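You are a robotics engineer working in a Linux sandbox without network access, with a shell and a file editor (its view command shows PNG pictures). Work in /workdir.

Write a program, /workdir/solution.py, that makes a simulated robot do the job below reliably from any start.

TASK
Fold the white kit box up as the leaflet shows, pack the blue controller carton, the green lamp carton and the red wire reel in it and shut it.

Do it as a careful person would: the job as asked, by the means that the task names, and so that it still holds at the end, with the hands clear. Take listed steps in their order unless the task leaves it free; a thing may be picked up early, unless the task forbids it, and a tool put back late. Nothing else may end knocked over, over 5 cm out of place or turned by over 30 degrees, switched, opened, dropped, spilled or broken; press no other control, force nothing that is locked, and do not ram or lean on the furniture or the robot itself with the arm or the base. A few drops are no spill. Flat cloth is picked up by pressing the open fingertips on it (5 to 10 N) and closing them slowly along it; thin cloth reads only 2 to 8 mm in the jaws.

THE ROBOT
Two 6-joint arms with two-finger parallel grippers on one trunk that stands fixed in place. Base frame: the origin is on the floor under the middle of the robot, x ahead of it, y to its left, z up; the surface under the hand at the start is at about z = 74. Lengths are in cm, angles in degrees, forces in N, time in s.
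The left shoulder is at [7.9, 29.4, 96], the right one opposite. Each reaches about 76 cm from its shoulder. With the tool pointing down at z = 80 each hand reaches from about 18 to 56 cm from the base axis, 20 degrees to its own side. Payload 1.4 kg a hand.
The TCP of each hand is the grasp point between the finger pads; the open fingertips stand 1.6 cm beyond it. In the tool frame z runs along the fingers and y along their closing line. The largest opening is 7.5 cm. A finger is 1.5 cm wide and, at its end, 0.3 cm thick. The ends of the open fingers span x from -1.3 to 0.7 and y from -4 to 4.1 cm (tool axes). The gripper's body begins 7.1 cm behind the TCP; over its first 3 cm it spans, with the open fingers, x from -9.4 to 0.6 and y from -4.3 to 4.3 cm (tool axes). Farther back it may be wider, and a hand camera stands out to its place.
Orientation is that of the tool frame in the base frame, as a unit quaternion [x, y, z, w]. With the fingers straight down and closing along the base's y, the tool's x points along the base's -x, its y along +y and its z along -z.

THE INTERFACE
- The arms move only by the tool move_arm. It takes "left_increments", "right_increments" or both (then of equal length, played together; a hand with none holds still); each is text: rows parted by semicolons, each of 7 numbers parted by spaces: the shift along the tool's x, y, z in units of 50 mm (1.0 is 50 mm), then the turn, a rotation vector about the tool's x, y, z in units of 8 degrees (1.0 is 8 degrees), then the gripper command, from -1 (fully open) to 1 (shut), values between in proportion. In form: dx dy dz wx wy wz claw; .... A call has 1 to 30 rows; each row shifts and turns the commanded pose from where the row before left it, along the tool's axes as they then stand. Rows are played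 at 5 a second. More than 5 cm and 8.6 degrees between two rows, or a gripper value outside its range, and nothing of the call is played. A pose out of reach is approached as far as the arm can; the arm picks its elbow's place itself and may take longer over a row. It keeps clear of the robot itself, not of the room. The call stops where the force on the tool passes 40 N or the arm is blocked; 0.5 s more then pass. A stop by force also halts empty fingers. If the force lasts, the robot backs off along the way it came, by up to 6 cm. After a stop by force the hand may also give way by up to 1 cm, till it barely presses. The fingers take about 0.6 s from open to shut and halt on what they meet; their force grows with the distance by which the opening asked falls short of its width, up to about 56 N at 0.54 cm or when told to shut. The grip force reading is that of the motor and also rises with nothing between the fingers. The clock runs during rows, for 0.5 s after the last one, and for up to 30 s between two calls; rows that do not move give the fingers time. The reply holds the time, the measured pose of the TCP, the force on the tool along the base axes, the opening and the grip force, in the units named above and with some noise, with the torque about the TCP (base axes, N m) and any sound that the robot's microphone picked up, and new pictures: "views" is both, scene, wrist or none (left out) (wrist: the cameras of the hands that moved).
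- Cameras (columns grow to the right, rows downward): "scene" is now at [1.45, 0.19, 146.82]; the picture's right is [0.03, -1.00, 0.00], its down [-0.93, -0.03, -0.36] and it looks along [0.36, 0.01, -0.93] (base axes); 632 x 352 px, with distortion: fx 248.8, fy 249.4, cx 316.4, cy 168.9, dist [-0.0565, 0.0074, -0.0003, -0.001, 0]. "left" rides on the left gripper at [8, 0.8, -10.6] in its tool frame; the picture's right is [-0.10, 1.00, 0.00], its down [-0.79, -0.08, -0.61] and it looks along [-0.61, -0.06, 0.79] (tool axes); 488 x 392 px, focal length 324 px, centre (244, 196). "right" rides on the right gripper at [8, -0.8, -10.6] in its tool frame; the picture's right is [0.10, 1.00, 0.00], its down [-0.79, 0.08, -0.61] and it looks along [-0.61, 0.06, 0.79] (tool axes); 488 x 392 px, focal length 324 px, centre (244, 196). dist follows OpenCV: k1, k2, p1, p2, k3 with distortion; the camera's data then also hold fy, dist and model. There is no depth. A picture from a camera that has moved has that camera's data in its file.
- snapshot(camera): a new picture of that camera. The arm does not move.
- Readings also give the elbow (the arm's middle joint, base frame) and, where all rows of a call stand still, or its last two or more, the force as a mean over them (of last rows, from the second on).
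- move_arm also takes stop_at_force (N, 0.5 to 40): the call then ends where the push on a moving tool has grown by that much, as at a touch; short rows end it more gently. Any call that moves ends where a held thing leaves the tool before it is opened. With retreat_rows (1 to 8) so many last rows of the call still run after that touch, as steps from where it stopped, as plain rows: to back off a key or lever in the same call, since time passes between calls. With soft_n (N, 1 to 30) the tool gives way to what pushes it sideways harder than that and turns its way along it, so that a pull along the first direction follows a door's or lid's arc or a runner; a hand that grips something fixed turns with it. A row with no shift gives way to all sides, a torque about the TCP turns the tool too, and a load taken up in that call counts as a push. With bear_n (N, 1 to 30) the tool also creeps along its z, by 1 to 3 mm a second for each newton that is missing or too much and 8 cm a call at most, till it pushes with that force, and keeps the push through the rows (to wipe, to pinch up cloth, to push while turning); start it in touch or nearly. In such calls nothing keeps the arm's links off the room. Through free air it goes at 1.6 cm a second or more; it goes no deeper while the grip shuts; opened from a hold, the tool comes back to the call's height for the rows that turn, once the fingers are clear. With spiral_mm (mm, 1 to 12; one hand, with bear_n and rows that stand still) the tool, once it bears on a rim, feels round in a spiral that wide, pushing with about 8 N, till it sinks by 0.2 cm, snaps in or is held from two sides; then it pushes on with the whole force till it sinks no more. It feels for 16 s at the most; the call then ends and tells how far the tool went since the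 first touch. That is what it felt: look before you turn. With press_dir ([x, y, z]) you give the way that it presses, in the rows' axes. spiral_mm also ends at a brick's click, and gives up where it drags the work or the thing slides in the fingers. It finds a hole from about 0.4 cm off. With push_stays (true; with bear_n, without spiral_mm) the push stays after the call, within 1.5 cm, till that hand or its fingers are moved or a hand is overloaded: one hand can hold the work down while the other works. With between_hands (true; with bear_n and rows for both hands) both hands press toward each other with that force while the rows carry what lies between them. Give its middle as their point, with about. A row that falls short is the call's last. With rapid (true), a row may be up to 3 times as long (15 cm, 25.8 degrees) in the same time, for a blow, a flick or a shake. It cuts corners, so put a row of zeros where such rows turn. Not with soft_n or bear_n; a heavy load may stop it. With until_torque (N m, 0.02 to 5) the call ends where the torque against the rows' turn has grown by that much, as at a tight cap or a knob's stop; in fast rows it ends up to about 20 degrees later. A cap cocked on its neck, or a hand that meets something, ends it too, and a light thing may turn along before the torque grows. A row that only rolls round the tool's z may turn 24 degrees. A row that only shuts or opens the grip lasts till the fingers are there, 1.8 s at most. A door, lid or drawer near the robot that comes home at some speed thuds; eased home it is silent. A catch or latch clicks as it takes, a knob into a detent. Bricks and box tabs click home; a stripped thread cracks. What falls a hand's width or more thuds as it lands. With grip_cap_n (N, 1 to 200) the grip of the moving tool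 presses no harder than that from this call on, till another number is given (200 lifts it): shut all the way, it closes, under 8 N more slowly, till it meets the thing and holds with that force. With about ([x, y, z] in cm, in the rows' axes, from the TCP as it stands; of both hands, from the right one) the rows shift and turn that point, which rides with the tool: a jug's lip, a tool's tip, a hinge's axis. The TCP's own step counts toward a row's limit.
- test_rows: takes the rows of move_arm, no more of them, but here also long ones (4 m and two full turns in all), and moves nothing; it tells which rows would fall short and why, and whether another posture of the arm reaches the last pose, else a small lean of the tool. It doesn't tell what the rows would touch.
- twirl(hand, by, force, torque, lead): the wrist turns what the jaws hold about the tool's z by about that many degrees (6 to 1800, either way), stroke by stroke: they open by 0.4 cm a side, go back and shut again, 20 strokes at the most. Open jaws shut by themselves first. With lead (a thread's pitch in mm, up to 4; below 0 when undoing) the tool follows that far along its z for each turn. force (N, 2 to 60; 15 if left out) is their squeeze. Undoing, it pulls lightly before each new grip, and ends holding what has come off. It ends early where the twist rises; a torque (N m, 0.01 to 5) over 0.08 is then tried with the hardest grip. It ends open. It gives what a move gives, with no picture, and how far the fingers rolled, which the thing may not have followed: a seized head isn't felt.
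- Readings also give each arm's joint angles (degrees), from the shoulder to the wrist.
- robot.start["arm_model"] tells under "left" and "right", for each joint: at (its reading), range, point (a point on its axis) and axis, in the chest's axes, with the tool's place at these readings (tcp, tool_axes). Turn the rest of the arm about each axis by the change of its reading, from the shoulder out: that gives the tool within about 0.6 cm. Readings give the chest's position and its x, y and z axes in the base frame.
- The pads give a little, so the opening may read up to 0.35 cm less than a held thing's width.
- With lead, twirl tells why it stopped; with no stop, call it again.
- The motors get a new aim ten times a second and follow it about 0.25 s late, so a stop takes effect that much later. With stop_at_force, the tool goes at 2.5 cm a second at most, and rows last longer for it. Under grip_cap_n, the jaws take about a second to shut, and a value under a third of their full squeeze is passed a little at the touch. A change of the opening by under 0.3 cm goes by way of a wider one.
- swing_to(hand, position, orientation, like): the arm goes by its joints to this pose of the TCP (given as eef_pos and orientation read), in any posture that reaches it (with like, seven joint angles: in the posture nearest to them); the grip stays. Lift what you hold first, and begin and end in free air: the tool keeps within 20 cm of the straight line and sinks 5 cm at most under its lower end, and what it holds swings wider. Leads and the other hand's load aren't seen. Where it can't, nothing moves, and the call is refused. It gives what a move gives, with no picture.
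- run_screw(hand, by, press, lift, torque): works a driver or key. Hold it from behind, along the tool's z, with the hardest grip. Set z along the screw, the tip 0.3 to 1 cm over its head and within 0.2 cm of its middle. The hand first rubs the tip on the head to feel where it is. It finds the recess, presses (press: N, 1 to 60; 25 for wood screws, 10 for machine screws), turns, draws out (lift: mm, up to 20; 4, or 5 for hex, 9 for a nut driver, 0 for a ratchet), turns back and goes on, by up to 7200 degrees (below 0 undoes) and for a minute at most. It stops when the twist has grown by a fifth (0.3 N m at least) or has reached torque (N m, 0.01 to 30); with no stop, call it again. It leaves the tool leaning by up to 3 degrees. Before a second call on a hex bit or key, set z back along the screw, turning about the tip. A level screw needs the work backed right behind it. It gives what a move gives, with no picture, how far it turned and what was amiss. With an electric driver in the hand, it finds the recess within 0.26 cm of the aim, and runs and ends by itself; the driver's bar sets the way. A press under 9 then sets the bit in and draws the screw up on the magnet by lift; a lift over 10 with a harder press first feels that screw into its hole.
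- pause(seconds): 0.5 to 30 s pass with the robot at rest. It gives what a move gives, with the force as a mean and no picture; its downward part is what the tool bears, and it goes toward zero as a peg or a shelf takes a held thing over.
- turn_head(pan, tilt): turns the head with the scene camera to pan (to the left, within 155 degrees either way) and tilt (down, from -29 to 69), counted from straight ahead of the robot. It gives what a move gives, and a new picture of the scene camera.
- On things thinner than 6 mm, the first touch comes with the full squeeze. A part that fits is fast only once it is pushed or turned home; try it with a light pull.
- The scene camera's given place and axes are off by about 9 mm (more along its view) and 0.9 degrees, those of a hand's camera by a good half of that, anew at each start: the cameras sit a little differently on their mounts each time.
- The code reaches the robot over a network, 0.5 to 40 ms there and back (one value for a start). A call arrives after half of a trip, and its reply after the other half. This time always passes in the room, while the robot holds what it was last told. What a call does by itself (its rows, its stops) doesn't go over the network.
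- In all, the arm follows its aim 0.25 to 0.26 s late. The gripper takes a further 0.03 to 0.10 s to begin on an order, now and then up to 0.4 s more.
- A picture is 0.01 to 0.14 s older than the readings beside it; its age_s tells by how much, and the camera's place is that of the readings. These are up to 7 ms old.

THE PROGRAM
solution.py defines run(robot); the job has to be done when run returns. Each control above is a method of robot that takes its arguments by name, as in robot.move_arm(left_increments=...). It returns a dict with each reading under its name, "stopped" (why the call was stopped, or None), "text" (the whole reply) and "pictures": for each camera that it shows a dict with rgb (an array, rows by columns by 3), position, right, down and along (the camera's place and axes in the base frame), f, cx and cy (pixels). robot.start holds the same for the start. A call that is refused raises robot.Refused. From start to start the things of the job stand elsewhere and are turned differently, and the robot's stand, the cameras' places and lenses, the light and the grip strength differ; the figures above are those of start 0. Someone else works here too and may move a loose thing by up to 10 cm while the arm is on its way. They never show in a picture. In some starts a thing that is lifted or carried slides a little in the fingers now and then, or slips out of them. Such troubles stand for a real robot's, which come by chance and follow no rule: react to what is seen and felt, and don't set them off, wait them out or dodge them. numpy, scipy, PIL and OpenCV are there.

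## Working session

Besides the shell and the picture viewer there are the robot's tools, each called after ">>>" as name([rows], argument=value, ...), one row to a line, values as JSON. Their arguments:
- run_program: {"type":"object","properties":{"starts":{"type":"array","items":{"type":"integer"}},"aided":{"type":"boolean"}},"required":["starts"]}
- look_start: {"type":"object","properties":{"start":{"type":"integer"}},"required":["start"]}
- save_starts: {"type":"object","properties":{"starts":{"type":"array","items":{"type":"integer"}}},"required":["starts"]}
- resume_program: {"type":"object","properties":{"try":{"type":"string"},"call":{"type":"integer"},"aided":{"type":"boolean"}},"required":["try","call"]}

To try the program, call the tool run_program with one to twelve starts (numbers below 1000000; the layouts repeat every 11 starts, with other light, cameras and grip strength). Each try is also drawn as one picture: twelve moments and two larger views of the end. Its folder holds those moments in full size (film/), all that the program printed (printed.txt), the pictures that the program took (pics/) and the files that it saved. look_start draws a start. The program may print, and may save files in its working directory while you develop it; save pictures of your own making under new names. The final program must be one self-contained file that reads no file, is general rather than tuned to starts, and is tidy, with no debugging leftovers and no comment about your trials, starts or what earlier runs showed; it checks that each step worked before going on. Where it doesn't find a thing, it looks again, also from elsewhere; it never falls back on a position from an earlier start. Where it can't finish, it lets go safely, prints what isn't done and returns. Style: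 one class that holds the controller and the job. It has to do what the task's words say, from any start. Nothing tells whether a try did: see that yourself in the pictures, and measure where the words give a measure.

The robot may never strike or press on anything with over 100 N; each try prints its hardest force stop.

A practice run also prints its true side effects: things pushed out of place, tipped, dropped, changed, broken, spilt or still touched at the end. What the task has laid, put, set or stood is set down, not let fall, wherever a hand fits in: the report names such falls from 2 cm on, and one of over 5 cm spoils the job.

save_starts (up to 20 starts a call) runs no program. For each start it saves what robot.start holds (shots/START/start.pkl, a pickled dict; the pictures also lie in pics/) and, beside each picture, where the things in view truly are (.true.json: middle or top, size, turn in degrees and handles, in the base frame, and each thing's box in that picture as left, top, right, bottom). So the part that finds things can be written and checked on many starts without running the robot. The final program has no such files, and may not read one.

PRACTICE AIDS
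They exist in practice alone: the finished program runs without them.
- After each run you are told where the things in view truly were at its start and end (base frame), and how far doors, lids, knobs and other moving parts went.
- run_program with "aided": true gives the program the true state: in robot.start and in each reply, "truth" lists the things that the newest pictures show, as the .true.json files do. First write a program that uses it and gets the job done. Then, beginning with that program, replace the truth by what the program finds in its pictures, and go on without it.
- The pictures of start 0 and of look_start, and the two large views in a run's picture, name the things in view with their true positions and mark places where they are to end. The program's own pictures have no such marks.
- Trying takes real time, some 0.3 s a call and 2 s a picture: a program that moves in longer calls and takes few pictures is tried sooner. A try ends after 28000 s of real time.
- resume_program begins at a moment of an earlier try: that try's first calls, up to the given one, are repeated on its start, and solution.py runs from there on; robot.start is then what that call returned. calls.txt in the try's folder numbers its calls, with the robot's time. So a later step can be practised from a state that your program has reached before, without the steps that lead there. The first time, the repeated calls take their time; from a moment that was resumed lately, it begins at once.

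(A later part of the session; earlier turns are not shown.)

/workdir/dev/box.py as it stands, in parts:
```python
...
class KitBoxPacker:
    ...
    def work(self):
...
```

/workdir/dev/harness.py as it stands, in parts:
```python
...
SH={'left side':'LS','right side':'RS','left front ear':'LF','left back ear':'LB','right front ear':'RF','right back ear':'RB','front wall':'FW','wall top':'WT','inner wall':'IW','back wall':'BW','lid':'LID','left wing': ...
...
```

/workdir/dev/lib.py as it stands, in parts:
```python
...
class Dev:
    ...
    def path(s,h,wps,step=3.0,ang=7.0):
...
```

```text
truly, at the end (base frame, cm): white kit box middle [35.6, 1.9, 74.1], turned 179.0 degrees; blue controller carton middle [39.3, 1.2, 75.2], turned 89.0 degrees; white kit box inside top [35.6, 1.7, 74.3], turned 179.0 degrees; green lamp carton middle [32.6, 4.2, 75.2], turned 179.0 degrees; red wire reel middle [31.9, -0.8, 75.2], turned -65.0 degrees; white kit box wall top middle [35.7, 8.2, 79.3], turned to 83.0 degrees (shut 90.0, open 0.0); white kit box front wall middle [35.7, 8.6, 76.7], turned to 89.5 degrees (shut 90.0, open 0.0); white kit box inner wall middle [35.7, 7.8, 76.8], turned to 96.1 degrees (shut 90.0, open 0.0); white kit box lid flap middle [35.7, 7.4, 76.5], turned to 84.4 degrees (shut 90.0, open 0.0); white kit box back wall middle [35.5, -4.9, 76.7], turned to 87.7 degrees (shut 90.0, open 0.0); white kit box right back ear middle [29.8, -4.4, 76.6], turned to 89.5 degrees (shut 90.0, open 0.0); white kit box lid middle [35.6, 1.2, 78.9], turned to 95.3 degrees (shut 90.0, open 0.0); white kit box left back ear middle [41.3, -4.6, 76.7], turned to 89.5 degrees (shut 90.0, open 0.0); white kit box right side middle [27.0, 2.0, 76.7], turned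 to 91.3 degrees (shut 90.0, open 0.0); white kit box left side middle [44.2, 1.8, 76.7], turned to 90.7 degrees (shut 90.0, open 0.0); white kit box left lid wing middle [43.7, 1.2, 77.0], turned to 92.4 degrees (shut 90.0, open 0.0)
truly, parts that move: white kit box front wall turns from 90 (shut) to 0 (open) degrees: -0 at the start, -0.2 to 90.7 on the way, 89.5 at the end; white kit box wall top turns from 90 (shut) to 0 (open) degrees: -0 at the start, -0.2 to 97.3 on the way, 83 at the end; white kit box right front ear turns from 90 (shut) to 0 (open) degrees: -0 at the start, -65.8 to 158.8 on the way, 89.6 at the end; white kit box inner wall turns from 90 (shut) to 0 (open) degrees: -0 at the start, -0 to 108.8 on the way, 96.1 at the end; white kit box right side turns from 90 (shut) to 0 (open) degrees: -0 at the start, -0 to 157.1 on the way, 91.3 at the end; white kit box left front ear turns from 90 (shut) to 0 (open) degrees: -0 at the start, -43 to 154.3 on the way, 89.6 at the end; white kit box left side turns from 90 (shut) to 0 (open) degrees: -0 at the start, -0 to 150.6 on the way, 90.7 at the end; white kit box back wall turns from 90 (shut) to 0 (open) degrees: -0 at the start, -1.7 to 90.5 on the way, 87.7 at the end
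The kit box is folded, packed and shut.

start 102: the program ran to its end; ended at 1460 s after 910 calls; force stops 0; side effects: none; picture: runs/091_start102/film.png
truly, at the start (base frame, cm): white kit box middle [40.3, 4.3, 74.1], turned -65.0 degrees; blue controller carton middle [36.7, 26.3, 74.9], turned -105.0 degrees; white kit box inside top [40.5, 4.4, 74.3], turned -65.0 degrees; green lamp carton middle [39.8, -20.7, 74.9], turned -94.0 degrees; red wire reel middle [55.1, -15.4, 74.9], turned -40.0 degrees; white kit box right front ear middle [36.6, -9.7, 74.1], turned to -0.0 degrees (shut 90.0, open 0.0); white kit box left front ear middle [27.2, 10.6, 74.1], turned to -0.0 degrees (shut 90.0, open 0.0); white kit box left side middle [35.6, 14.5, 74.1], turned to -0.0 degrees (shut 90.0, open 0.0); white kit box inner wall middle [26.8, -1.9, 74.1], turned to -0.0 degrees (shut 90.0, open 0.0); white kit box wall top middle [29.3, -0.8, 74.1], turned to -0.0 degrees (shut 90.0, open 0.0); white kit box front wall middle [32.0, 0.5, 74.1], turned to -0.0 degrees (shut 90.0, open 0.0); white kit box right side middle [45.0, -5.9, 74.1], turned to -0.0 degrees (shut 90.0, open 0.0); white kit box left back ear middle [44.0, 18.3, 74.1], turned to 0.0 degrees (shut 90.0, open 0.0); white kit box back wall middle [48.7, 8.2, 74.1], turned to -0.0 degrees (shut 90.0, open 0.0); white kit box right back ear middle [53.4, -2.0, 74.1], turned to 0.0 degrees (shut 90.0, open 0.0); white kit box left lid wing middle [52.7, 21.1, 74.1], turned to 0.0 degrees (shut 90.0, open 0.0)
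truly, at the end (base frame, cm): white kit box middle [36.1, 2.1, 74.1], turned -177.0 degrees; blue controller carton middle [39.9, 1.7, 75.2], turned 93.0 degrees; white kit box inside top [36.1, 2.0, 74.3], turned -177.0 degrees; green lamp carton middle [32.8, 4.3, 75.2], turned -177.0 degrees; red wire reel middle [32.7, -1.0, 75.2], turned -26.0 degrees; white kit box wall top middle [35.8, 8.5, 79.3], turned to 84.4 degrees (shut 90.0, open 0.0); white kit box front wall middle [35.8, 8.8, 76.7], turned to 89.5 degrees (shut 90.0, open 0.0); white kit box inner wall middle [35.8, 8.1, 76.8], turned to 94.8 degrees (shut 90.0, open 0.0); white kit box lid flap middle [35.9, 7.7, 76.9], turned to 86.3 degrees (shut 90.0, open 0.0); white kit box right back ear middle [30.7, -4.5, 76.7], turned to 89.5 degrees (shut 90.0, open 0.0); white kit box back wall middle [36.5, -4.6, 76.7], turned to 87.6 degrees (shut 90.0, open 0.0); white kit box lid middle [36.2, 1.4, 79.1], turned to 93.4 degrees (shut 90.0, open 0.0); white kit box left back ear middle [42.3, -3.9, 76.7], turned to 89.4 degrees (shut 90.0, open 0.0); white kit box right side middle [27.5, 1.7, 76.7], turned to 89.7 degrees (shut 90.0, open 0.0); white kit box right lid wing middle [28.0, 1.3, 77.2], turned to 92.1 degrees (shut 90.0, open 0.0); white kit box left lid wing middle [44.2, 2.1, 77.2], turned to 94.0 degrees (shut 90.0, open 0.0)
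truly, parts that move: white kit box right front ear turns from 90 (shut) to 0 (open) degrees: -0 at the start, -47.9 to 159.5 on the way, 89.6 at the end; white kit box left front ear turns from 90 (shut) to 0 (open) degrees: -0 at the start, -41.4 to 152.5 on the way, 89.6 at the end; white kit box left side turns from 90 (shut) to 0 (open) degrees: -0 at the start, -0 to 150.3 on the way, 89.6 at the end; white kit box inner wall turns from 90 (shut) to 0 (open) degrees: -0 at the start, -0 to 108.5 on the way, 94.8 at the end; white kit box wall top turns from 90 (shut) to 0 (open) degrees: -0 at the start, -0.6 to 94.7 on the way, 84.4 at the end; white kit box front wall turns from 90 (shut) to 0 (open) degrees: -0 at the start, -1.4 to 90.8 on the way, 89.5 at the end; white kit box right side turns from 90 (shut) to 0 (open) degrees: -0 at the start, -0 to 152 on the way, 89.7 at the end; white kit box left back ear turns from 90 (shut) to 0 (open) degrees: 0 at the start, -41.3 to 152.9 on the way, 89.4 at the end
The kit box is folded, packed and shut.

start 103: the program ran to its end; ended at 1502 s after 955 calls; force stops 0; side effects: none; picture: runs/091_start103/film.png
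truly, at the start (base frame, cm): white kit box middle [42.6, 12.9, 74.1], turned -117.0 degrees; blue controller carton middle [47.0, 43.5, 74.9], turned 15.0 degrees; white kit box inside top [42.7, 12.8, 74.3], turned -117.0 degrees; green lamp carton middle [42.5, -18.2, 74.9], turned -95.0 degrees; red wire reel middle [56.6, -14.8, 74.9], turned 71.0 degrees; white kit box front wall middle [34.3, 17.1, 74.1], turned to -0.0 degrees (shut 90.0, open 0.0); white kit box wall top middle [31.8, 18.4, 74.1], turned to -0.0 degrees (shut 90.0, open 0.0); white kit box left front ear middle [39.4, 27.1, 74.1], turned to -0.0 degrees (shut 90.0, open 0.0); white kit box inner wall middle [29.2, 19.7, 74.1], turned to -0.0 degrees (shut 90.0, open 0.0); white kit box left side middle [47.6, 22.9, 74.1], turned to -0.0 degrees (shut 90.0, open 0.0); white kit box right front ear middle [29.2, 7.1, 74.1], turned to -0.0 degrees (shut 90.0, open 0.0); white kit box right side middle [37.5, 2.9, 74.1], turned to -0.0 degrees (shut 90.0, open 0.0); white kit box back wall middle [50.8, 8.7, 74.1], turned to -0.0 degrees (shut 90.0, open 0.0); white kit box left back ear middle [55.8, 18.7, 74.1], turned to 0.0 degrees (shut 90.0, open 0.0); white kit box right back ear middle [45.7, -1.2, 74.1], turned to 0.0 degrees (shut 90.0, open 0.0); white kit box lid middle [58.5, 4.8, 74.1], turned to -0.0 degrees (shut 90.0, open 0.0)
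truly, at the end (base frame, cm): white kit box middle [36.0, 1.8, 74.1], turned 179.0 degrees; blue controller carton middle [39.9, 1.3, 75.2], turned -90.0 degrees; white kit box inside top [36.0, 1.7, 74.3], turned 179.0 degrees; green lamp carton middle [33.6, 4.3, 75.2], turned 178.0 degrees; red wire reel middle [32.3, -1.2, 75.2], turned -100.0 degrees; white kit box wall top middle [36.1, 8.2, 79.3], turned to 89.4 degrees (shut 90.0, open 0.0); white kit box front wall middle [36.1, 8.5, 76.7], turned to 89.4 degrees (shut 90.0, open 0.0); white kit box inner wall middle [36.1, 7.8, 76.7], turned to 89.8 degrees (shut 90.0, open 0.0); white kit box lid flap middle [36.1, 7.3, 76.5], turned to 84.6 degrees (shut 90.0, open 0.0); white kit box back wall middle [35.9, -4.9, 76.7], turned to 87.7 degrees (shut 90.0, open 0.0); white kit box right back ear middle [30.1, -4.4, 76.7], turned to 89.5 degrees (shut 90.0, open 0.0); white kit box left back ear middle [41.7, -4.6, 76.7], turned to 89.5 degrees (shut 90.0, open 0.0); white kit box lid middle [36.0, 1.1, 78.9], turned to 95.1 degrees (shut 90.0, open 0.0); white kit box right side middle [27.4, 2.0, 76.7], turned to 89.7 degrees (shut 90.0, open 0.0); white kit box right lid wing middle [27.9, 1.5, 77.0], turned to 93.0 degrees (shut 90.0, open 0.0); white kit box left side middle [44.6, 1.7, 76.7], turned to 90.7 degrees (shut 90.0, open 0.0)
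truly, parts that move: white kit box front wall turns from 90 (shut) to 0 (open) degrees: -0 at the start, -0.9 to 90.6 on the way, 89.4 at the end; white kit box wall top turns from 90 (shut) to 0 (open) degrees: -0 at the start, -0.9 to 97.4 on the way, 89.4 at the end; white kit box left front ear turns from 90 (shut) to 0 (open) degrees: -0 at the start, -43 to 154.9 on the way, 89.6 at the end; white kit box inner wall turns from 90 (shut) to 0 (open) degrees: -0 at the start, -0 to 105.5 on the way, 89.8 at the end; white kit box left side turns from 90 (shut) to 0 (open) degrees: -0 at the start, -0 to 150.6 on the way, 90.7 at the end; white kit box right front ear turns from 90 (shut) to 0 (open) degrees: -0 at the start, -36.8 to 159.4 on the way, 89.6 at the end; white kit box right side turns from 90 (shut) to 0 (open) degrees: -0 at the start, -0 to 149 on the way, 89.7 at the end; white kit box back wall turns from 90 (shut) to 0 (open) degrees: -0 at the start, -2.8 to 90.5 on the way, 87.7 at the end
The kit box is folded, packed and shut.

start 104: the program ran to its end; ended at 1404 s after 886 calls; force stops 1, the hardest at 40 N; side effects: none; picture: runs/091_start104/film.png
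truly, at the start (base frame, cm): white kit box middle [43.0, 6.1, 74.1], turned -113.0 degrees; blue controller carton middle [37.4, 38.9, 74.9], turned 71.0 degrees; white kit box inside top [43.1, 6.0, 74.3], turned -113.0 degrees; green lamp carton middle [31.7, -10.3, 74.9], turned 168.0 degrees; red wire reel middle [46.1, -22.7, 74.9], turned -59.0 degrees; white kit box right side middle [38.6, -4.3, 74.1], turned to -0.0 degrees (shut 90.0, open 0.0); white kit box right front ear middle [30.1, -0.7, 74.1], turned to -0.0 degrees (shut 90.0, open 0.0); white kit box right back ear middle [47.1, -7.8, 74.1], turned to 0.0 degrees (shut 90.0, open 0.0); white kit box inner wall middle [29.2, 11.9, 74.1], turned to -0.0 degrees (shut 90.0, open 0.0); white kit box wall top middle [31.8, 10.8, 74.1], turned to -0.0 degrees (shut 90.0, open 0.0); white kit box front wall middle [34.5, 9.6, 74.1], turned to -0.0 degrees (shut 90.0, open 0.0); white kit box left front ear middle [38.8, 20.0, 74.1], turned to -0.0 degrees (shut 90.0, open 0.0); white kit box left side middle [47.3, 16.4, 74.1], turned to -0.0 degrees (shut 90.0, open 0.0); white kit box right lid wing middle [55.9, -10.3, 74.1], turned to 0.0 degrees (shut 90.0, open 0.0); white kit box back wall middle [51.5, 2.5, 74.1], turned to -0.0 degrees (shut 90.0, open 0.0); white kit box left back ear middle [55.8, 12.9, 74.1], turned to 0.0 degrees (shut 90.0, open 0.0)
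truly, at the end (base frame, cm): white kit box middle [36.3, 1.9, 74.1], turned -179.0 degrees; blue controller carton middle [40.2, 1.5, 75.2], turned -89.0 degrees; white kit box inside top [36.3, 1.7, 74.3], turned -179.0 degrees; green lamp carton middle [33.2, 4.1, 75.2], turned -178.0 degrees; red wire reel middle [32.7, -1.1, 75.2], turned 39.0 degrees; white kit box wall top middle [36.1, 8.2, 79.3], turned to 82.8 degrees (shut 90.0, open 0.0); white kit box front wall middle [36.1, 8.6, 76.7], turned to 89.5 degrees (shut 90.0, open 0.0); white kit box inner wall middle [36.1, 7.9, 76.8], turned to 96.3 degrees (shut 90.0, open 0.0); white kit box lid flap middle [36.1, 7.4, 76.5], turned to 84.4 degrees (shut 90.0, open 0.0); white kit box back wall middle [36.4, -4.9, 76.7], turned to 87.7 degrees (shut 90.0, open 0.0); white kit box right back ear middle [30.6, -4.6, 76.7], turned to 89.7 degrees (shut 90.0, open 0.0); white kit box lid middle [36.3, 1.2, 78.9], turned to 95.3 degrees (shut 90.0, open 0.0); white kit box left back ear middle [42.2, -4.3, 76.7], turned to 89.5 degrees (shut 90.0, open 0.0); white kit box right side middle [27.6, 1.7, 76.7], turned to 89.8 degrees (shut 90.0, open 0.0); white kit box left side middle [44.9, 2.1, 76.7], turned to 90.1 degrees (shut 90.0, open 0.0); white kit box left lid wing middle [44.4, 1.6, 77.0], turned to 93.0 degrees (shut 90.0, open 0.0)
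truly, parts that move: white kit box right side turns from 90 (shut) to 0 (open) degrees: -0 at the start, -0 to 150.3 on the way, 89.8 at the end; white kit box right front ear turns from 90 (shut) to 0 (open) degrees: -0 at the start, -41.7 to 159.6 on the way, 89.6 at the end; white kit box right back ear turns from 90 (shut) to 0 (open) degrees: 0 at the start, -41.7 to 160 on the way, 89.7 at the end; white kit box inner wall turns from 90 (shut) to 0 (open) degrees: -0 at the start, -0 to 109.5 on the way, 96.3 at the end; white kit box wall top turns from 90 (shut) to 0 (open) degrees: -0 at the start, -0.5 to 86.4 on the way, 82.8 at the end; white kit box front wall turns from 90 (shut) to 0 (open) degrees: -0 at the start, -1.5 to 91 on the way, 89.5 at the end; white kit box left front ear turns from 90 (shut) to 0 (open) degrees: -0 at the start, -39.9 to 155.5 on the way, 89.6 at the end; white kit box left side turns from 90 (shut) to 0 (open) degrees: -0 at the start, -0 to 149.9 on the way, 90.1 at the end
The kit box is folded, packed and shut.

start 105: the program ran to its end; ended at 1484 s after 927 calls; force stops 1, the hardest at 40 N; side effects: none; picture: runs/091_start105/film.png
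truly, at the start (base frame, cm): white kit box middle [40.4, -2.8, 74.1], turned -69.0 degrees; blue controller carton middle [35.5, 17.3, 74.9], turned 165.0 degrees; white kit box inside top [40.6, -2.7, 74.3], turned -69.0 degrees; green lamp carton middle [49.6, -23.9, 74.9], turned -169.0 degrees; red wire reel middle [25.4, -31.4, 74.9], turned -29.0 degrees; white kit box left front ear middle [27.7, 4.3, 74.1], turned to -0.0 degrees (shut 90.0, open 0.0); white kit box wall top middle [29.1, -7.1, 74.1], turned to -0.0 degrees (shut 90.0, open 0.0); white kit box front wall middle [31.8, -6.1, 74.1], turned to -0.0 degrees (shut 90.0, open 0.0); white kit box right front ear middle [35.8, -16.6, 74.1], turned to -0.0 degrees (shut 90.0, open 0.0); white kit box left side middle [36.4, 7.7, 74.1], turned to -0.0 degrees (shut 90.0, open 0.0); white kit box inner wall middle [26.4, -8.2, 74.1], turned to -0.0 degrees (shut 90.0, open 0.0); white kit box right side middle [44.4, -13.3, 74.1], turned to -0.0 degrees (shut 90.0, open 0.0); white kit box left back ear middle [44.9, 11.0, 74.1], turned to 0.0 degrees (shut 90.0, open 0.0); white kit box back wall middle [49.0, 0.5, 74.1], turned to -0.0 degrees (shut 90.0, open 0.0); white kit box right back ear middle [53.0, -9.9, 74.1], turned to 0.0 degrees (shut 90.0, open 0.0); white kit box left lid wing middle [53.8, 13.2, 74.1], turned to 0.0 degrees (shut 90.0, open 0.0)
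truly, at the end (base frame, cm): white kit box middle [37.3, 2.9, 74.1], turned 180.0 degrees; blue controller carton middle [41.1, 2.2, 75.2], turned 91.0 degrees; white kit box inside top [37.3, 2.7, 74.3], turned 180.0 degrees; green lamp carton middle [34.3, 5.1, 75.2], turned 180.0 degrees; red wire reel middle [33.7, 0.1, 75.2], turned 168.0 degrees; white kit box wall top middle [37.3, 9.3, 79.3], turned to 86.0 degrees (shut 90.0, open 0.0); white kit box front wall middle [37.3, 9.6, 76.7], turned to 89.5 degrees (shut 90.0, open 0.0); white kit box inner wall middle [37.3, 8.9, 76.8], turned to 93.2 degrees (shut 90.0, open 0.0); white kit box lid flap middle [37.3, 8.4, 76.5], turned to 84.4 degrees (shut 90.0, open 0.0); white kit box back wall middle [37.3, -3.8, 76.7], turned to 87.7 degrees (shut 90.0, open 0.0); white kit box right back ear middle [31.5, -3.4, 76.7], turned to 89.7 degrees (shut 90.0, open 0.0); white kit box lid middle [37.3, 2.2, 78.9], turned to 95.3 degrees (shut 90.0, open 0.0); white kit box left back ear middle [43.1, -3.4, 76.7], turned to 89.5 degrees (shut 90.0, open 0.0); white kit box right side middle [28.7, 2.9, 76.7], turned to 89.8 degrees (shut 90.0, open 0.0); white kit box right lid wing middle [29.2, 2.4, 77.0], turned to 91.7 degrees (shut 90.0, open 0.0); white kit box left side middle [45.9, 2.9, 76.7], turned to 90.4 degrees (shut 90.0, open 0.0)
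truly, parts that move: white kit box left front ear turns from 90 (shut) to 0 (open) degrees: -0 at the start, -63.4 to 155.4 on the way, 89.6 at the end; white kit box wall top turns from 90 (shut) to 0 (open) degrees: -0 at the start, -0 to 97.5 on the way, 86 at the end; white kit box front wall turns from 90 (shut) to 0 (open) degrees: -0 at the start, -0.4 to 90.6 on the way, 89.5 at the end; white kit box right front ear turns from 90 (shut) to 0 (open) degrees: -0 at the start, -47.3 to 159.1 on the way, 89.6 at the end; white kit box left side turns from 90 (shut) to 0 (open) degrees: -0 at the start, -0 to 156.3 on the way, 90.4 at the end; white kit box inner wall turns from 90 (shut) to 0 (open) degrees: -0 at the start, -0 to 107.7 on the way, 93.2 at the end; white kit box right side turns from 90 (shut) to 0 (open) degrees: -0 at the start, -0 to 151.7 on the way, 89.8 at the end; white kit box left back ear turns from 90 (shut) to 0 (open) degrees: 0 at the start, -63.4 to 156.1 on the way, 89.5 at the end
The kit box is folded, packed and shut.

start 106: the program ran to its end; ended at 3283 s after 2087 calls; force stops 1, the hardest at 40 N; side effects: none; picture: runs/091_start106/film.png
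truly, at the start (base frame, cm): white kit box middle [49.0, -3.1, 74.1], turned -178.0 degrees; blue controller carton middle [34.0, 22.0, 74.9], turned 58.0 degrees; white kit box inside top [49.0, -3.2, 74.3], turned -178.0 degrees; green lamp carton middle [30.5, -11.0, 74.9], turned 61.0 degrees; red wire reel middle [38.3, -33.2, 74.9], turned 127.0 degrees; white kit box right lid wing middle [39.4, -21.6, 74.1], turned to 0.0 degrees (shut 90.0, open 0.0); white kit box right front ear middle [37.6, 5.9, 74.1], turned to -0.0 degrees (shut 90.0, open 0.0); white kit box right back ear middle [38.1, -12.6, 74.1], turned to 0.0 degrees (shut 90.0, open 0.0); white kit box right side middle [37.8, -3.4, 74.1], turned to -0.0 degrees (shut 90.0, open 0.0); white kit box lid middle [49.5, -21.0, 74.1], turned to -0.0 degrees (shut 90.0, open 0.0); white kit box lid flap middle [49.7, -29.2, 74.1], turned to 0.0 degrees (shut 90.0, open 0.0); white kit box wall top middle [48.7, 9.0, 74.1], turned to -0.0 degrees (shut 90.0, open 0.0); white kit box inner wall middle [48.6, 11.9, 74.1], turned to -0.0 degrees (shut 90.0, open 0.0); white kit box front wall middle [48.8, 6.1, 74.1], turned to -0.0 degrees (shut 90.0, open 0.0); white kit box back wall middle [49.3, -12.3, 74.1], turned to -0.0 degrees (shut 90.0, open 0.0); white kit box left lid wing middle [59.6, -21.0, 74.1], turned to 0.0 degrees (shut 90.0, open 0.0)
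truly, at the end (base frame, cm): white kit box middle [35.9, 2.2, 74.2], turned -92.0 degrees; blue controller carton middle [29.2, 38.1, 74.9], turned 0.0 degrees; white kit box inside top [36.1, 2.2, 74.3], turned -92.0 degrees; green lamp carton middle [36.4, -38.2, 74.9], turned 0.0 degrees; red wire reel middle [28.5, -38.2, 74.9], turned 133.0 degrees; white kit box left front ear middle [27.1, 12.2, 76.6], turned to -16.5 degrees (shut 90.0, open 0.0); white kit box left side middle [36.2, 11.1, 76.7], turned to 84.4 degrees (shut 90.0, open 0.0); white kit box left back ear middle [45.3, 11.6, 76.6], turned to -16.6 degrees (shut 90.0, open 0.0); white kit box right side middle [35.5, -8.9, 75.1], turned to 21.2 degrees (shut 90.0, open 0.0); white kit box right front ear middle [26.3, -8.5, 75.1], turned to -0.0 degrees (shut 90.0, open 0.0); white kit box right back ear middle [44.7, -9.2, 75.1], turned to 0.0 degrees (shut 90.0, open 0.0); white kit box left lid wing middle [54.5, 11.6, 74.2], turned to 0.0 degrees (shut 90.0, open 0.0); white kit box front wall middle [26.7, 2.5, 74.2], turned to 0.0 degrees (shut 90.0, open 0.0); white kit box wall top middle [23.8, 2.6, 74.2], turned to 0.0 degrees (shut 90.0, open 0.0); white kit box inner wall middle [21.0, 2.7, 74.2], turned to -0.1 degrees (shut 90.0, open 0.0); white kit box back wall middle [45.1, 1.8, 74.2], turned to -0.0 degrees (shut 90.0, open 0.0)
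truly, parts that move: white kit box right lid wing turns from 90 (shut) to 0 (open) degrees: 0 at the start, 0 to 1.3 on the way, 0.3 at the end; white kit box right front ear turns from 90 (shut) to 0 (open) degrees: -0 at the start, -0 to 0.4 on the way, -0 at the end; white kit box right back ear turns from 90 (shut) to 0 (open) degrees: 0 at the start, 0 to 0.5 on the way, 0 at the end; white kit box right side turns from 90 (shut) to 0 (open) degrees: -0 at the start, -0 to 37.7 on the way, 21.2 at the end; white kit box lid turns from 90 (shut) to 0 (open) degrees: -0 at the start, -0.2 to 0.2 on the way, 0 at the end; white kit box lid flap turns from 90 (shut) to 0 (open) degrees: 0 at the start, 0 to 0 on the way, -0 at the end; white kit box wall top turns from 90 (shut) to 0 (open) degrees: -0 at the start, -0 to 0.7 on the way, 0 at the end; white kit box inner wall turns from 90 (shut) to 0 (open) degrees: -0 at the start, -0.1 to -0 on the way, -0.1 at the end
Stopped: the right side does not stay up. Not done: fold the right side; fold the front ears; fold the back ears; fold the double front wall; fold the flap; fold the right wing; fold the left wing; pack the blue controller carton; pack the green lamp carton; pack the red wire reel; shut the lid.

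start 107: the program ran to its end; ended at 1584 s after 1001 calls; force stops 0; side effects: none; picture: runs/091_start107/film.png
truly, at the start (base frame, cm): white kit box middle [45.1, 12.5, 74.1], turned -46.0 degrees; blue controller carton middle [22.5, 1.0, 74.9], turned -106.0 degrees; white kit box inside top [45.2, 12.6, 74.3], turned -46.0 degrees; green lamp carton middle [50.6, -18.0, 74.9], turned 44.0 degrees; red wire reel middle [32.2, -11.6, 74.9], turned -117.0 degrees; white kit box left front ear middle [30.7, 14.2, 74.1], turned to -0.0 degrees (shut 90.0, open 0.0); white kit box front wall middle [38.4, 6.1, 74.1], turned to -0.0 degrees (shut 90.0, open 0.0); white kit box wall top middle [36.3, 4.1, 74.1], turned to -0.0 degrees (shut 90.0, open 0.0); white kit box inner wall middle [34.3, 2.2, 74.1], turned to -0.0 degrees (shut 90.0, open 0.0); white kit box left side middle [37.3, 20.6, 74.1], turned to -0.0 degrees (shut 90.0, open 0.0); white kit box right front ear middle [46.1, -2.0, 74.1], turned to -0.0 degrees (shut 90.0, open 0.0); white kit box left back ear middle [44.0, 27.0, 74.1], turned to 0.0 degrees (shut 90.0, open 0.0); white kit box back wall middle [51.8, 18.9, 74.1], turned to -0.0 degrees (shut 90.0, open 0.0); white kit box right side middle [52.8, 4.4, 74.1], turned to -0.0 degrees (shut 90.0, open 0.0); white kit box right back ear middle [59.5, 10.8, 74.1], turned to 0.0 degrees (shut 90.0, open 0.0); white kit box left lid wing middle [51.3, 32.4, 74.1], turned to 0.0 degrees (shut 90.0, open 0.0)
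truly, at the end (base frame, cm): white kit box middle [36.8, 2.2, 74.1], turned 179.0 degrees; blue controller carton middle [40.7, 1.7, 75.2], turned -92.0 degrees; white kit box inside top [36.8, 2.0, 74.3], turned 179.0 degrees; green lamp carton middle [33.5, 4.5, 75.2], turned 0.0 degrees; red wire reel middle [33.4, -0.6, 75.2], turned -50.0 degrees; white kit box wall top middle [36.9, 8.5, 79.3], turned to 87.8 degrees (shut 90.0, open 0.0); white kit box front wall middle [36.9, 8.9, 76.7], turned to 89.4 degrees (shut 90.0, open 0.0); white kit box inner wall middle [36.9, 8.2, 76.8], turned to 91.4 degrees (shut 90.0, open 0.0); white kit box lid flap middle [36.9, 7.7, 76.8], turned to 85.7 degrees (shut 90.0, open 0.0); white kit box back wall middle [36.8, -4.6, 76.7], turned to 87.6 degrees (shut 90.0, open 0.0); white kit box right back ear middle [31.0, -4.1, 76.7], turned to 89.5 degrees (shut 90.0, open 0.0); white kit box left back ear middle [42.6, -4.2, 76.7], turned to 89.4 degrees (shut 90.0, open 0.0); white kit box lid middle [36.8, 1.5, 79.1], turned to 94.0 degrees (shut 90.0, open 0.0); white kit box right side middle [28.2, 2.3, 76.7], turned to 89.7 degrees (shut 90.0, open 0.0); white kit box left lid wing middle [44.9, 1.6, 77.2], turned to 95.0 degrees (shut 90.0, open 0.0); white kit box left side middle [45.5, 2.1, 76.7], turned to 89.6 degrees (shut 90.0, open 0.0)
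truly, parts that move: white kit box left front ear turns from 90 (shut) to 0 (open) degrees: -0 at the start, -57.8 to 156.5 on the way, 89.6 at the end; white kit box front wall turns from 90 (shut) to 0 (open) degrees: -0 at the start, -0.6 to 90.6 on the way, 89.4 at the end; white kit box wall top turns from 90 (shut) to 0 (open) degrees: -0 at the start, -0 to 97.9 on the way, 87.8 at the end; white kit box inner wall turns from 90 (shut) to 0 (open) degrees: -0 at the start, -0.1 to 109.2 on the way, 91.4 at the end; white kit box left side turns from 90 (shut) to 0 (open) degrees: -0 at the start, -0 to 154.7 on the way, 89.6 at the end; white kit box right front ear turns from 90 (shut) to 0 (open) degrees: -0 at the start, -65.1 to 159.4 on the way, 89.6 at the end; white kit box left back ear turns from 90 (shut) to 0 (open) degrees: 0 at the start, -57.7 to 152.3 on the way, 89.4 at the end; white kit box back wall turns from 90 (shut) to 0 (open) degrees: -0 at the start, -1.9 to 90.5 on the way, 87.6 at the end
The kit box is folded, packed and shut.
```

View /workdir/runs/091_start106/film.png

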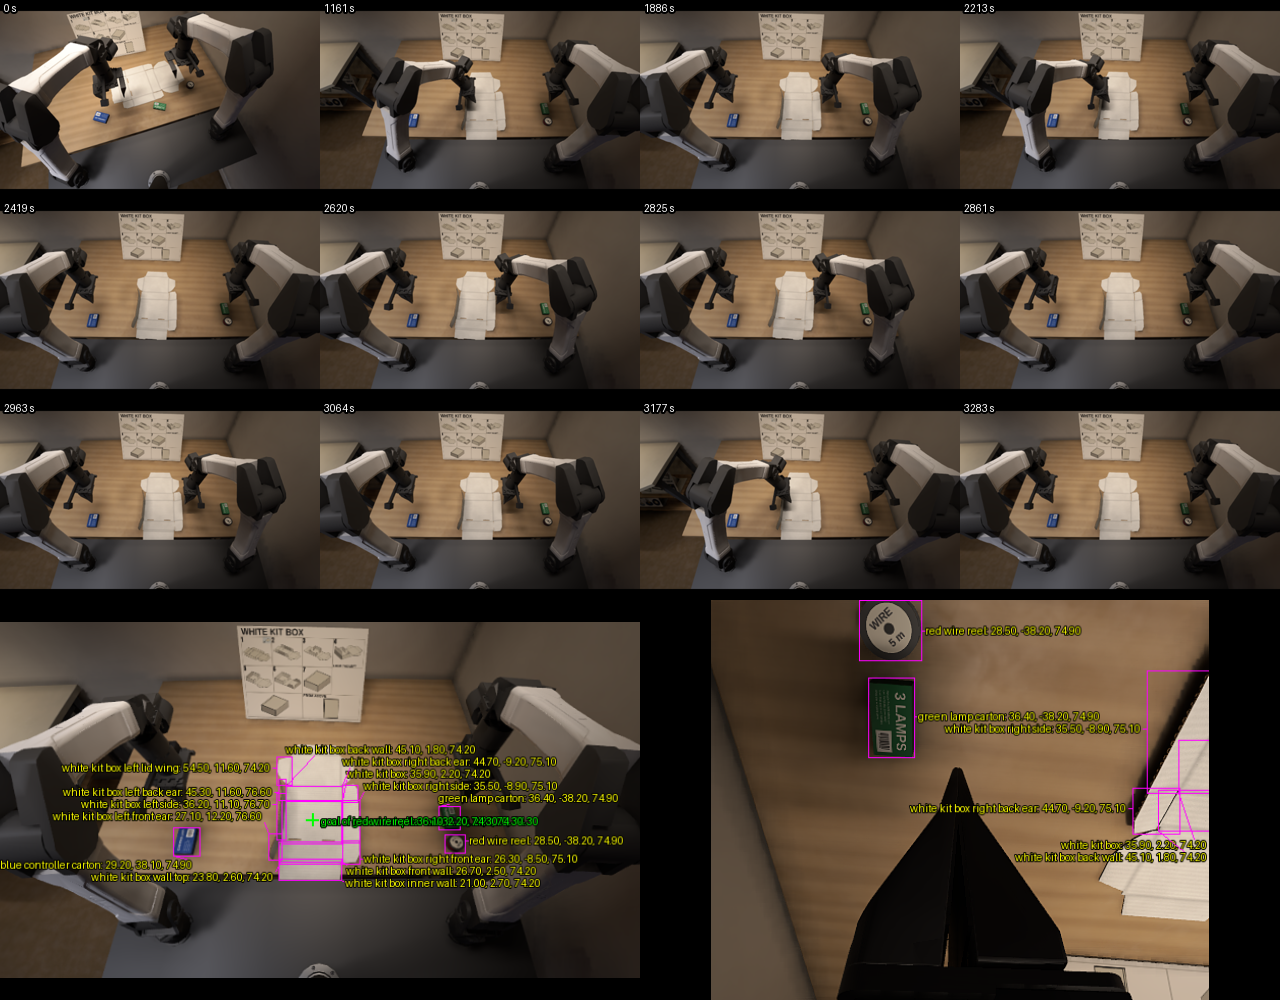

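```bash
cd /workdir; ls runs/091_start106 ; ls runs/091_start106/pics | wc -l; ls runs/091_start106/pics | sed -n 60,130p | tr '\n' ' '; sed -n 1,5p runs/091_start106/calls.txt; cat runs/091_start106/pics/$(ls runs/091_start106/pics | grep right.json | sed -n 20p)
```

```text
calls.txt
film
film.png
pics
printed.txt
solution.py
618
100_right.png 1010_scene.json 1010_scene.png 1014_left.json 1014_left.png 1015_scene.json 1015_scene.png 1041_right.json 1041_right.png 1042_scene.json 1042_scene.png 1047_scene.json 1047_scene.png 1051_left.json 1051_left.png 1052_scene.json 1052_scene.png 1078_right.json 1078_right.png 1079_scene.json 1079_scene.png 1083_left.json 1083_left.png 1084_scene.json 1084_scene.png 1110_right.json 1110_right.png 1111_scene.json 1111_scene.png 1115_left.json 1115_left.png 1116_scene.json 1116_scene.png 111_scene.json 111_scene.png 113_right.json 113_right.png 1143_right.json 1143_right.png 1144_scene.json 1144_scene.png 1148_left.json 1148_left.png 1149_scene.json 1149_scene.png 114_scene.json 114_scene.png 115_scene.json 115_scene.png 1175_right.json 1175_right.png 1176_scene.json 1176_scene.png 1180_left.json 1180_left.png 1181_scene.json 1181_scene.png 1207_right.json 1207_right.png 1208_scene.json 1208_scene.png 1212_left.json 1212_left.png 1213_scene.json 1213_scene.png 1239_right.json 1239_right.png 123_scene.json 123_scene.png 1240_scene.json 1240_scene.png 1 3.4 s move_arm
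2 4.1 s swing_to
3 4.8 s swing_to
4 6.1 s turn_head
5 6.1 s snapshot
{"position": [28.4, -15.34, 97.29], "right": [-0.0422, 0.9682, 0.2464], "down": [0.8422, -0.0982, 0.5301], "along": [0.5375, 0.2299, -0.8114], "f": 323.8, "cx": 244.0, "cy": 196.0, "age_s": 0.047}
```

```bash
cd /workdir; cat > solution.py <<'E'
import sys; sys.path.insert(0,'/workdir/dev')
from harness import *
class Short(Dev):
    def call(s,*a,**k):
        if s.n>520: raise RuntimeError('enough')
        return super().call(*a,**k)
def run(robot):
    s=Short(robot); s.verbose=True; s.watch=list(SH); s.until=3; s.work()
E
awk '{print $4}' runs/091_start106/calls.txt | sed -n 1,520p | tr '\n' ' ' | sed 's/move_arm/m/g; s/snapshot/S/g; s/pause/p/g; s/swing_to/W/g; s/ //g' | fold -w 100
```

```text
mWWturn_headSSSmpSmpSmpSmpSmpSmpSmpSmmpSmpSmpSmpSmpSmpSmpSmSSpSmpSmmmmmmmmmSmpSmmmmmmmmSmpSmmmmmmmmS
pSSSmmmmmmSSmmmmmmmmmmSSmmmmmmmmmSSmmmmmmmmmmSSSmpSmpSmpSmpSmpSmpSmpSmmpSmpSmpSmpSmpSmpSmpSmSSmpSSmm
mmmmmmmmmmmpmmpSSmpSSmmmmmmmmmmmmmmmpmmpSSmmpSSmmmmmmmmmmmmmmmpmmmmmpSSmSmpSSmmmmmmmmmmmmmmpmmpSSmpS
SmmmmmmmmmmmmpmmpSSmpSSmmmmmmmmmmmmmmmpmmpSSmpSSmmmmmmmmmmmmmmpmmpSSmpSSmmmmmmmmmmmmmmmpmmpSSmpSSmmm
mmmmmmmmmmmmpmmpSSmpSSmmmmmmmmmmmmmmmmmmmmpmmpSSmmpSSmmmmmmmmmmmmmmmmmmpmmmmmpSSmmmmSSmpSSmmmmmmmSmm
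pSSmmmmmmmmmmmmmmmmmmpmmmmmp
```

>>> run_program(starts=[106], aided=true)

```text
start 106: the program ran to its end; ended at 604 s after 389 calls; force stops 0; side effects: none; picture: runs/092_start106/film.png
truly, at the start (base frame, cm): white kit box middle [49.0, -3.1, 74.1], turned -178.0 degrees; blue controller carton middle [34.0, 22.0, 74.9], turned 58.0 degrees; white kit box inside top [49.0, -3.2, 74.3], turned -178.0 degrees; green lamp carton middle [30.5, -11.0, 74.9], turned 61.0 degrees; red wire reel middle [38.3, -33.2, 74.9], turned 127.0 degrees; white kit box right lid wing middle [39.4, -21.6, 74.1], turned to 0.0 degrees (shut 90.0, open 0.0); white kit box right front ear middle [37.6, 5.9, 74.1], turned to -0.0 degrees (shut 90.0, open 0.0); white kit box right back ear middle [38.1, -12.6, 74.1], turned to 0.0 degrees (shut 90.0, open 0.0); white kit box right side middle [37.8, -3.4, 74.1], turned to -0.0 degrees (shut 90.0, open 0.0); white kit box lid middle [49.5, -21.0, 74.1], turned to -0.0 degrees (shut 90.0, open 0.0); white kit box lid flap middle [49.7, -29.2, 74.1], turned to 0.0 degrees (shut 90.0, open 0.0); white kit box wall top middle [48.7, 9.0, 74.1], turned to -0.0 degrees (shut 90.0, open 0.0); white kit box inner wall middle [48.6, 11.9, 74.1], turned to -0.0 degrees (shut 90.0, open 0.0); white kit box front wall middle [48.8, 6.1, 74.1], turned to -0.0 degrees (shut 90.0, open 0.0); white kit box back wall middle [49.3, -12.3, 74.1], turned to -0.0 degrees (shut 90.0, open 0.0); white kit box left lid wing middle [59.6, -21.0, 74.1], turned to 0.0 degrees (shut 90.0, open 0.0)
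truly, at the end (base frame, cm): white kit box middle [35.2, -0.6, 74.1], turned -92.0 degrees; blue controller carton middle [29.0, 38.0, 74.9], turned 0.0 degrees; white kit box inside top [35.4, -0.6, 74.3], turned -92.0 degrees; green lamp carton middle [36.3, -38.3, 74.9], turned 0.0 degrees; red wire reel middle [28.5, -38.0, 74.9], turned 132.0 degrees; white kit box right front ear middle [25.9, -10.2, 76.7], turned to -23.1 degrees (shut 90.0, open 0.0); white kit box right side middle [35.0, -9.3, 76.7], turned to 89.2 degrees (shut 90.0, open 0.0); white kit box left front ear middle [26.3, 9.2, 76.6], turned to -11.7 degrees (shut 90.0, open 0.0); white kit box left side middle [35.5, 8.4, 76.7], turned to 83.1 degrees (shut 90.0, open 0.0); white kit box right back ear middle [43.9, -10.7, 76.7], turned to -23.0 degrees (shut 90.0, open 0.0); white kit box left back ear middle [44.6, 8.7, 76.6], turned to -11.7 degrees (shut 90.0, open 0.0); white kit box right lid wing middle [53.2, -11.2, 74.2], turned to 0.1 degrees (shut 90.0, open 0.0); white kit box left lid wing middle [53.8, 8.9, 74.2], turned to 0.3 degrees (shut 90.0, open 0.0); white kit box front wall middle [26.0, -0.3, 74.2], turned to 0.0 degrees (shut 90.0, open 0.0); white kit box wall top middle [23.1, -0.2, 74.2], turned to 0.4 degrees (shut 90.0, open 0.0); white kit box back wall middle [44.5, -0.9, 74.1], turned to 0.0 degrees (shut 90.0, open 0.0)
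truly, parts that move: white kit box right lid wing turns from 90 (shut) to 0 (open) degrees: 0 at the start, 0 to 0.1 on the way, 0.1 at the end; white kit box right front ear turns from 90 (shut) to 0 (open) degrees: -0 at the start, -50.1 to 0.4 on the way, -23.1 at the end; white kit box right back ear turns from 90 (shut) to 0 (open) degrees: 0 at the start, -50.1 to 0.6 on the way, -23 at the end; white kit box right side turns from 90 (shut) to 0 (open) degrees: -0 at the start, -0 to 152.5 on the way, 89.2 at the end; white kit box lid turns from 90 (shut) to 0 (open) degrees: -0 at the start, -0.2 to -0 on the way, 0 at the end; white kit box lid flap turns from 90 (shut) to 0 (open) degrees: 0 at the start, 0 to 0 on the way, 0 at the end; white kit box wall top turns from 90 (shut) to 0 (open) degrees: -0 at the start, -0 to 0.9 on the way, 0.4 at the end; white kit box inner wall turns from 90 (shut) to 0 (open) degrees: -0 at the start, -0 to -0 on the way, -0 at the end
```

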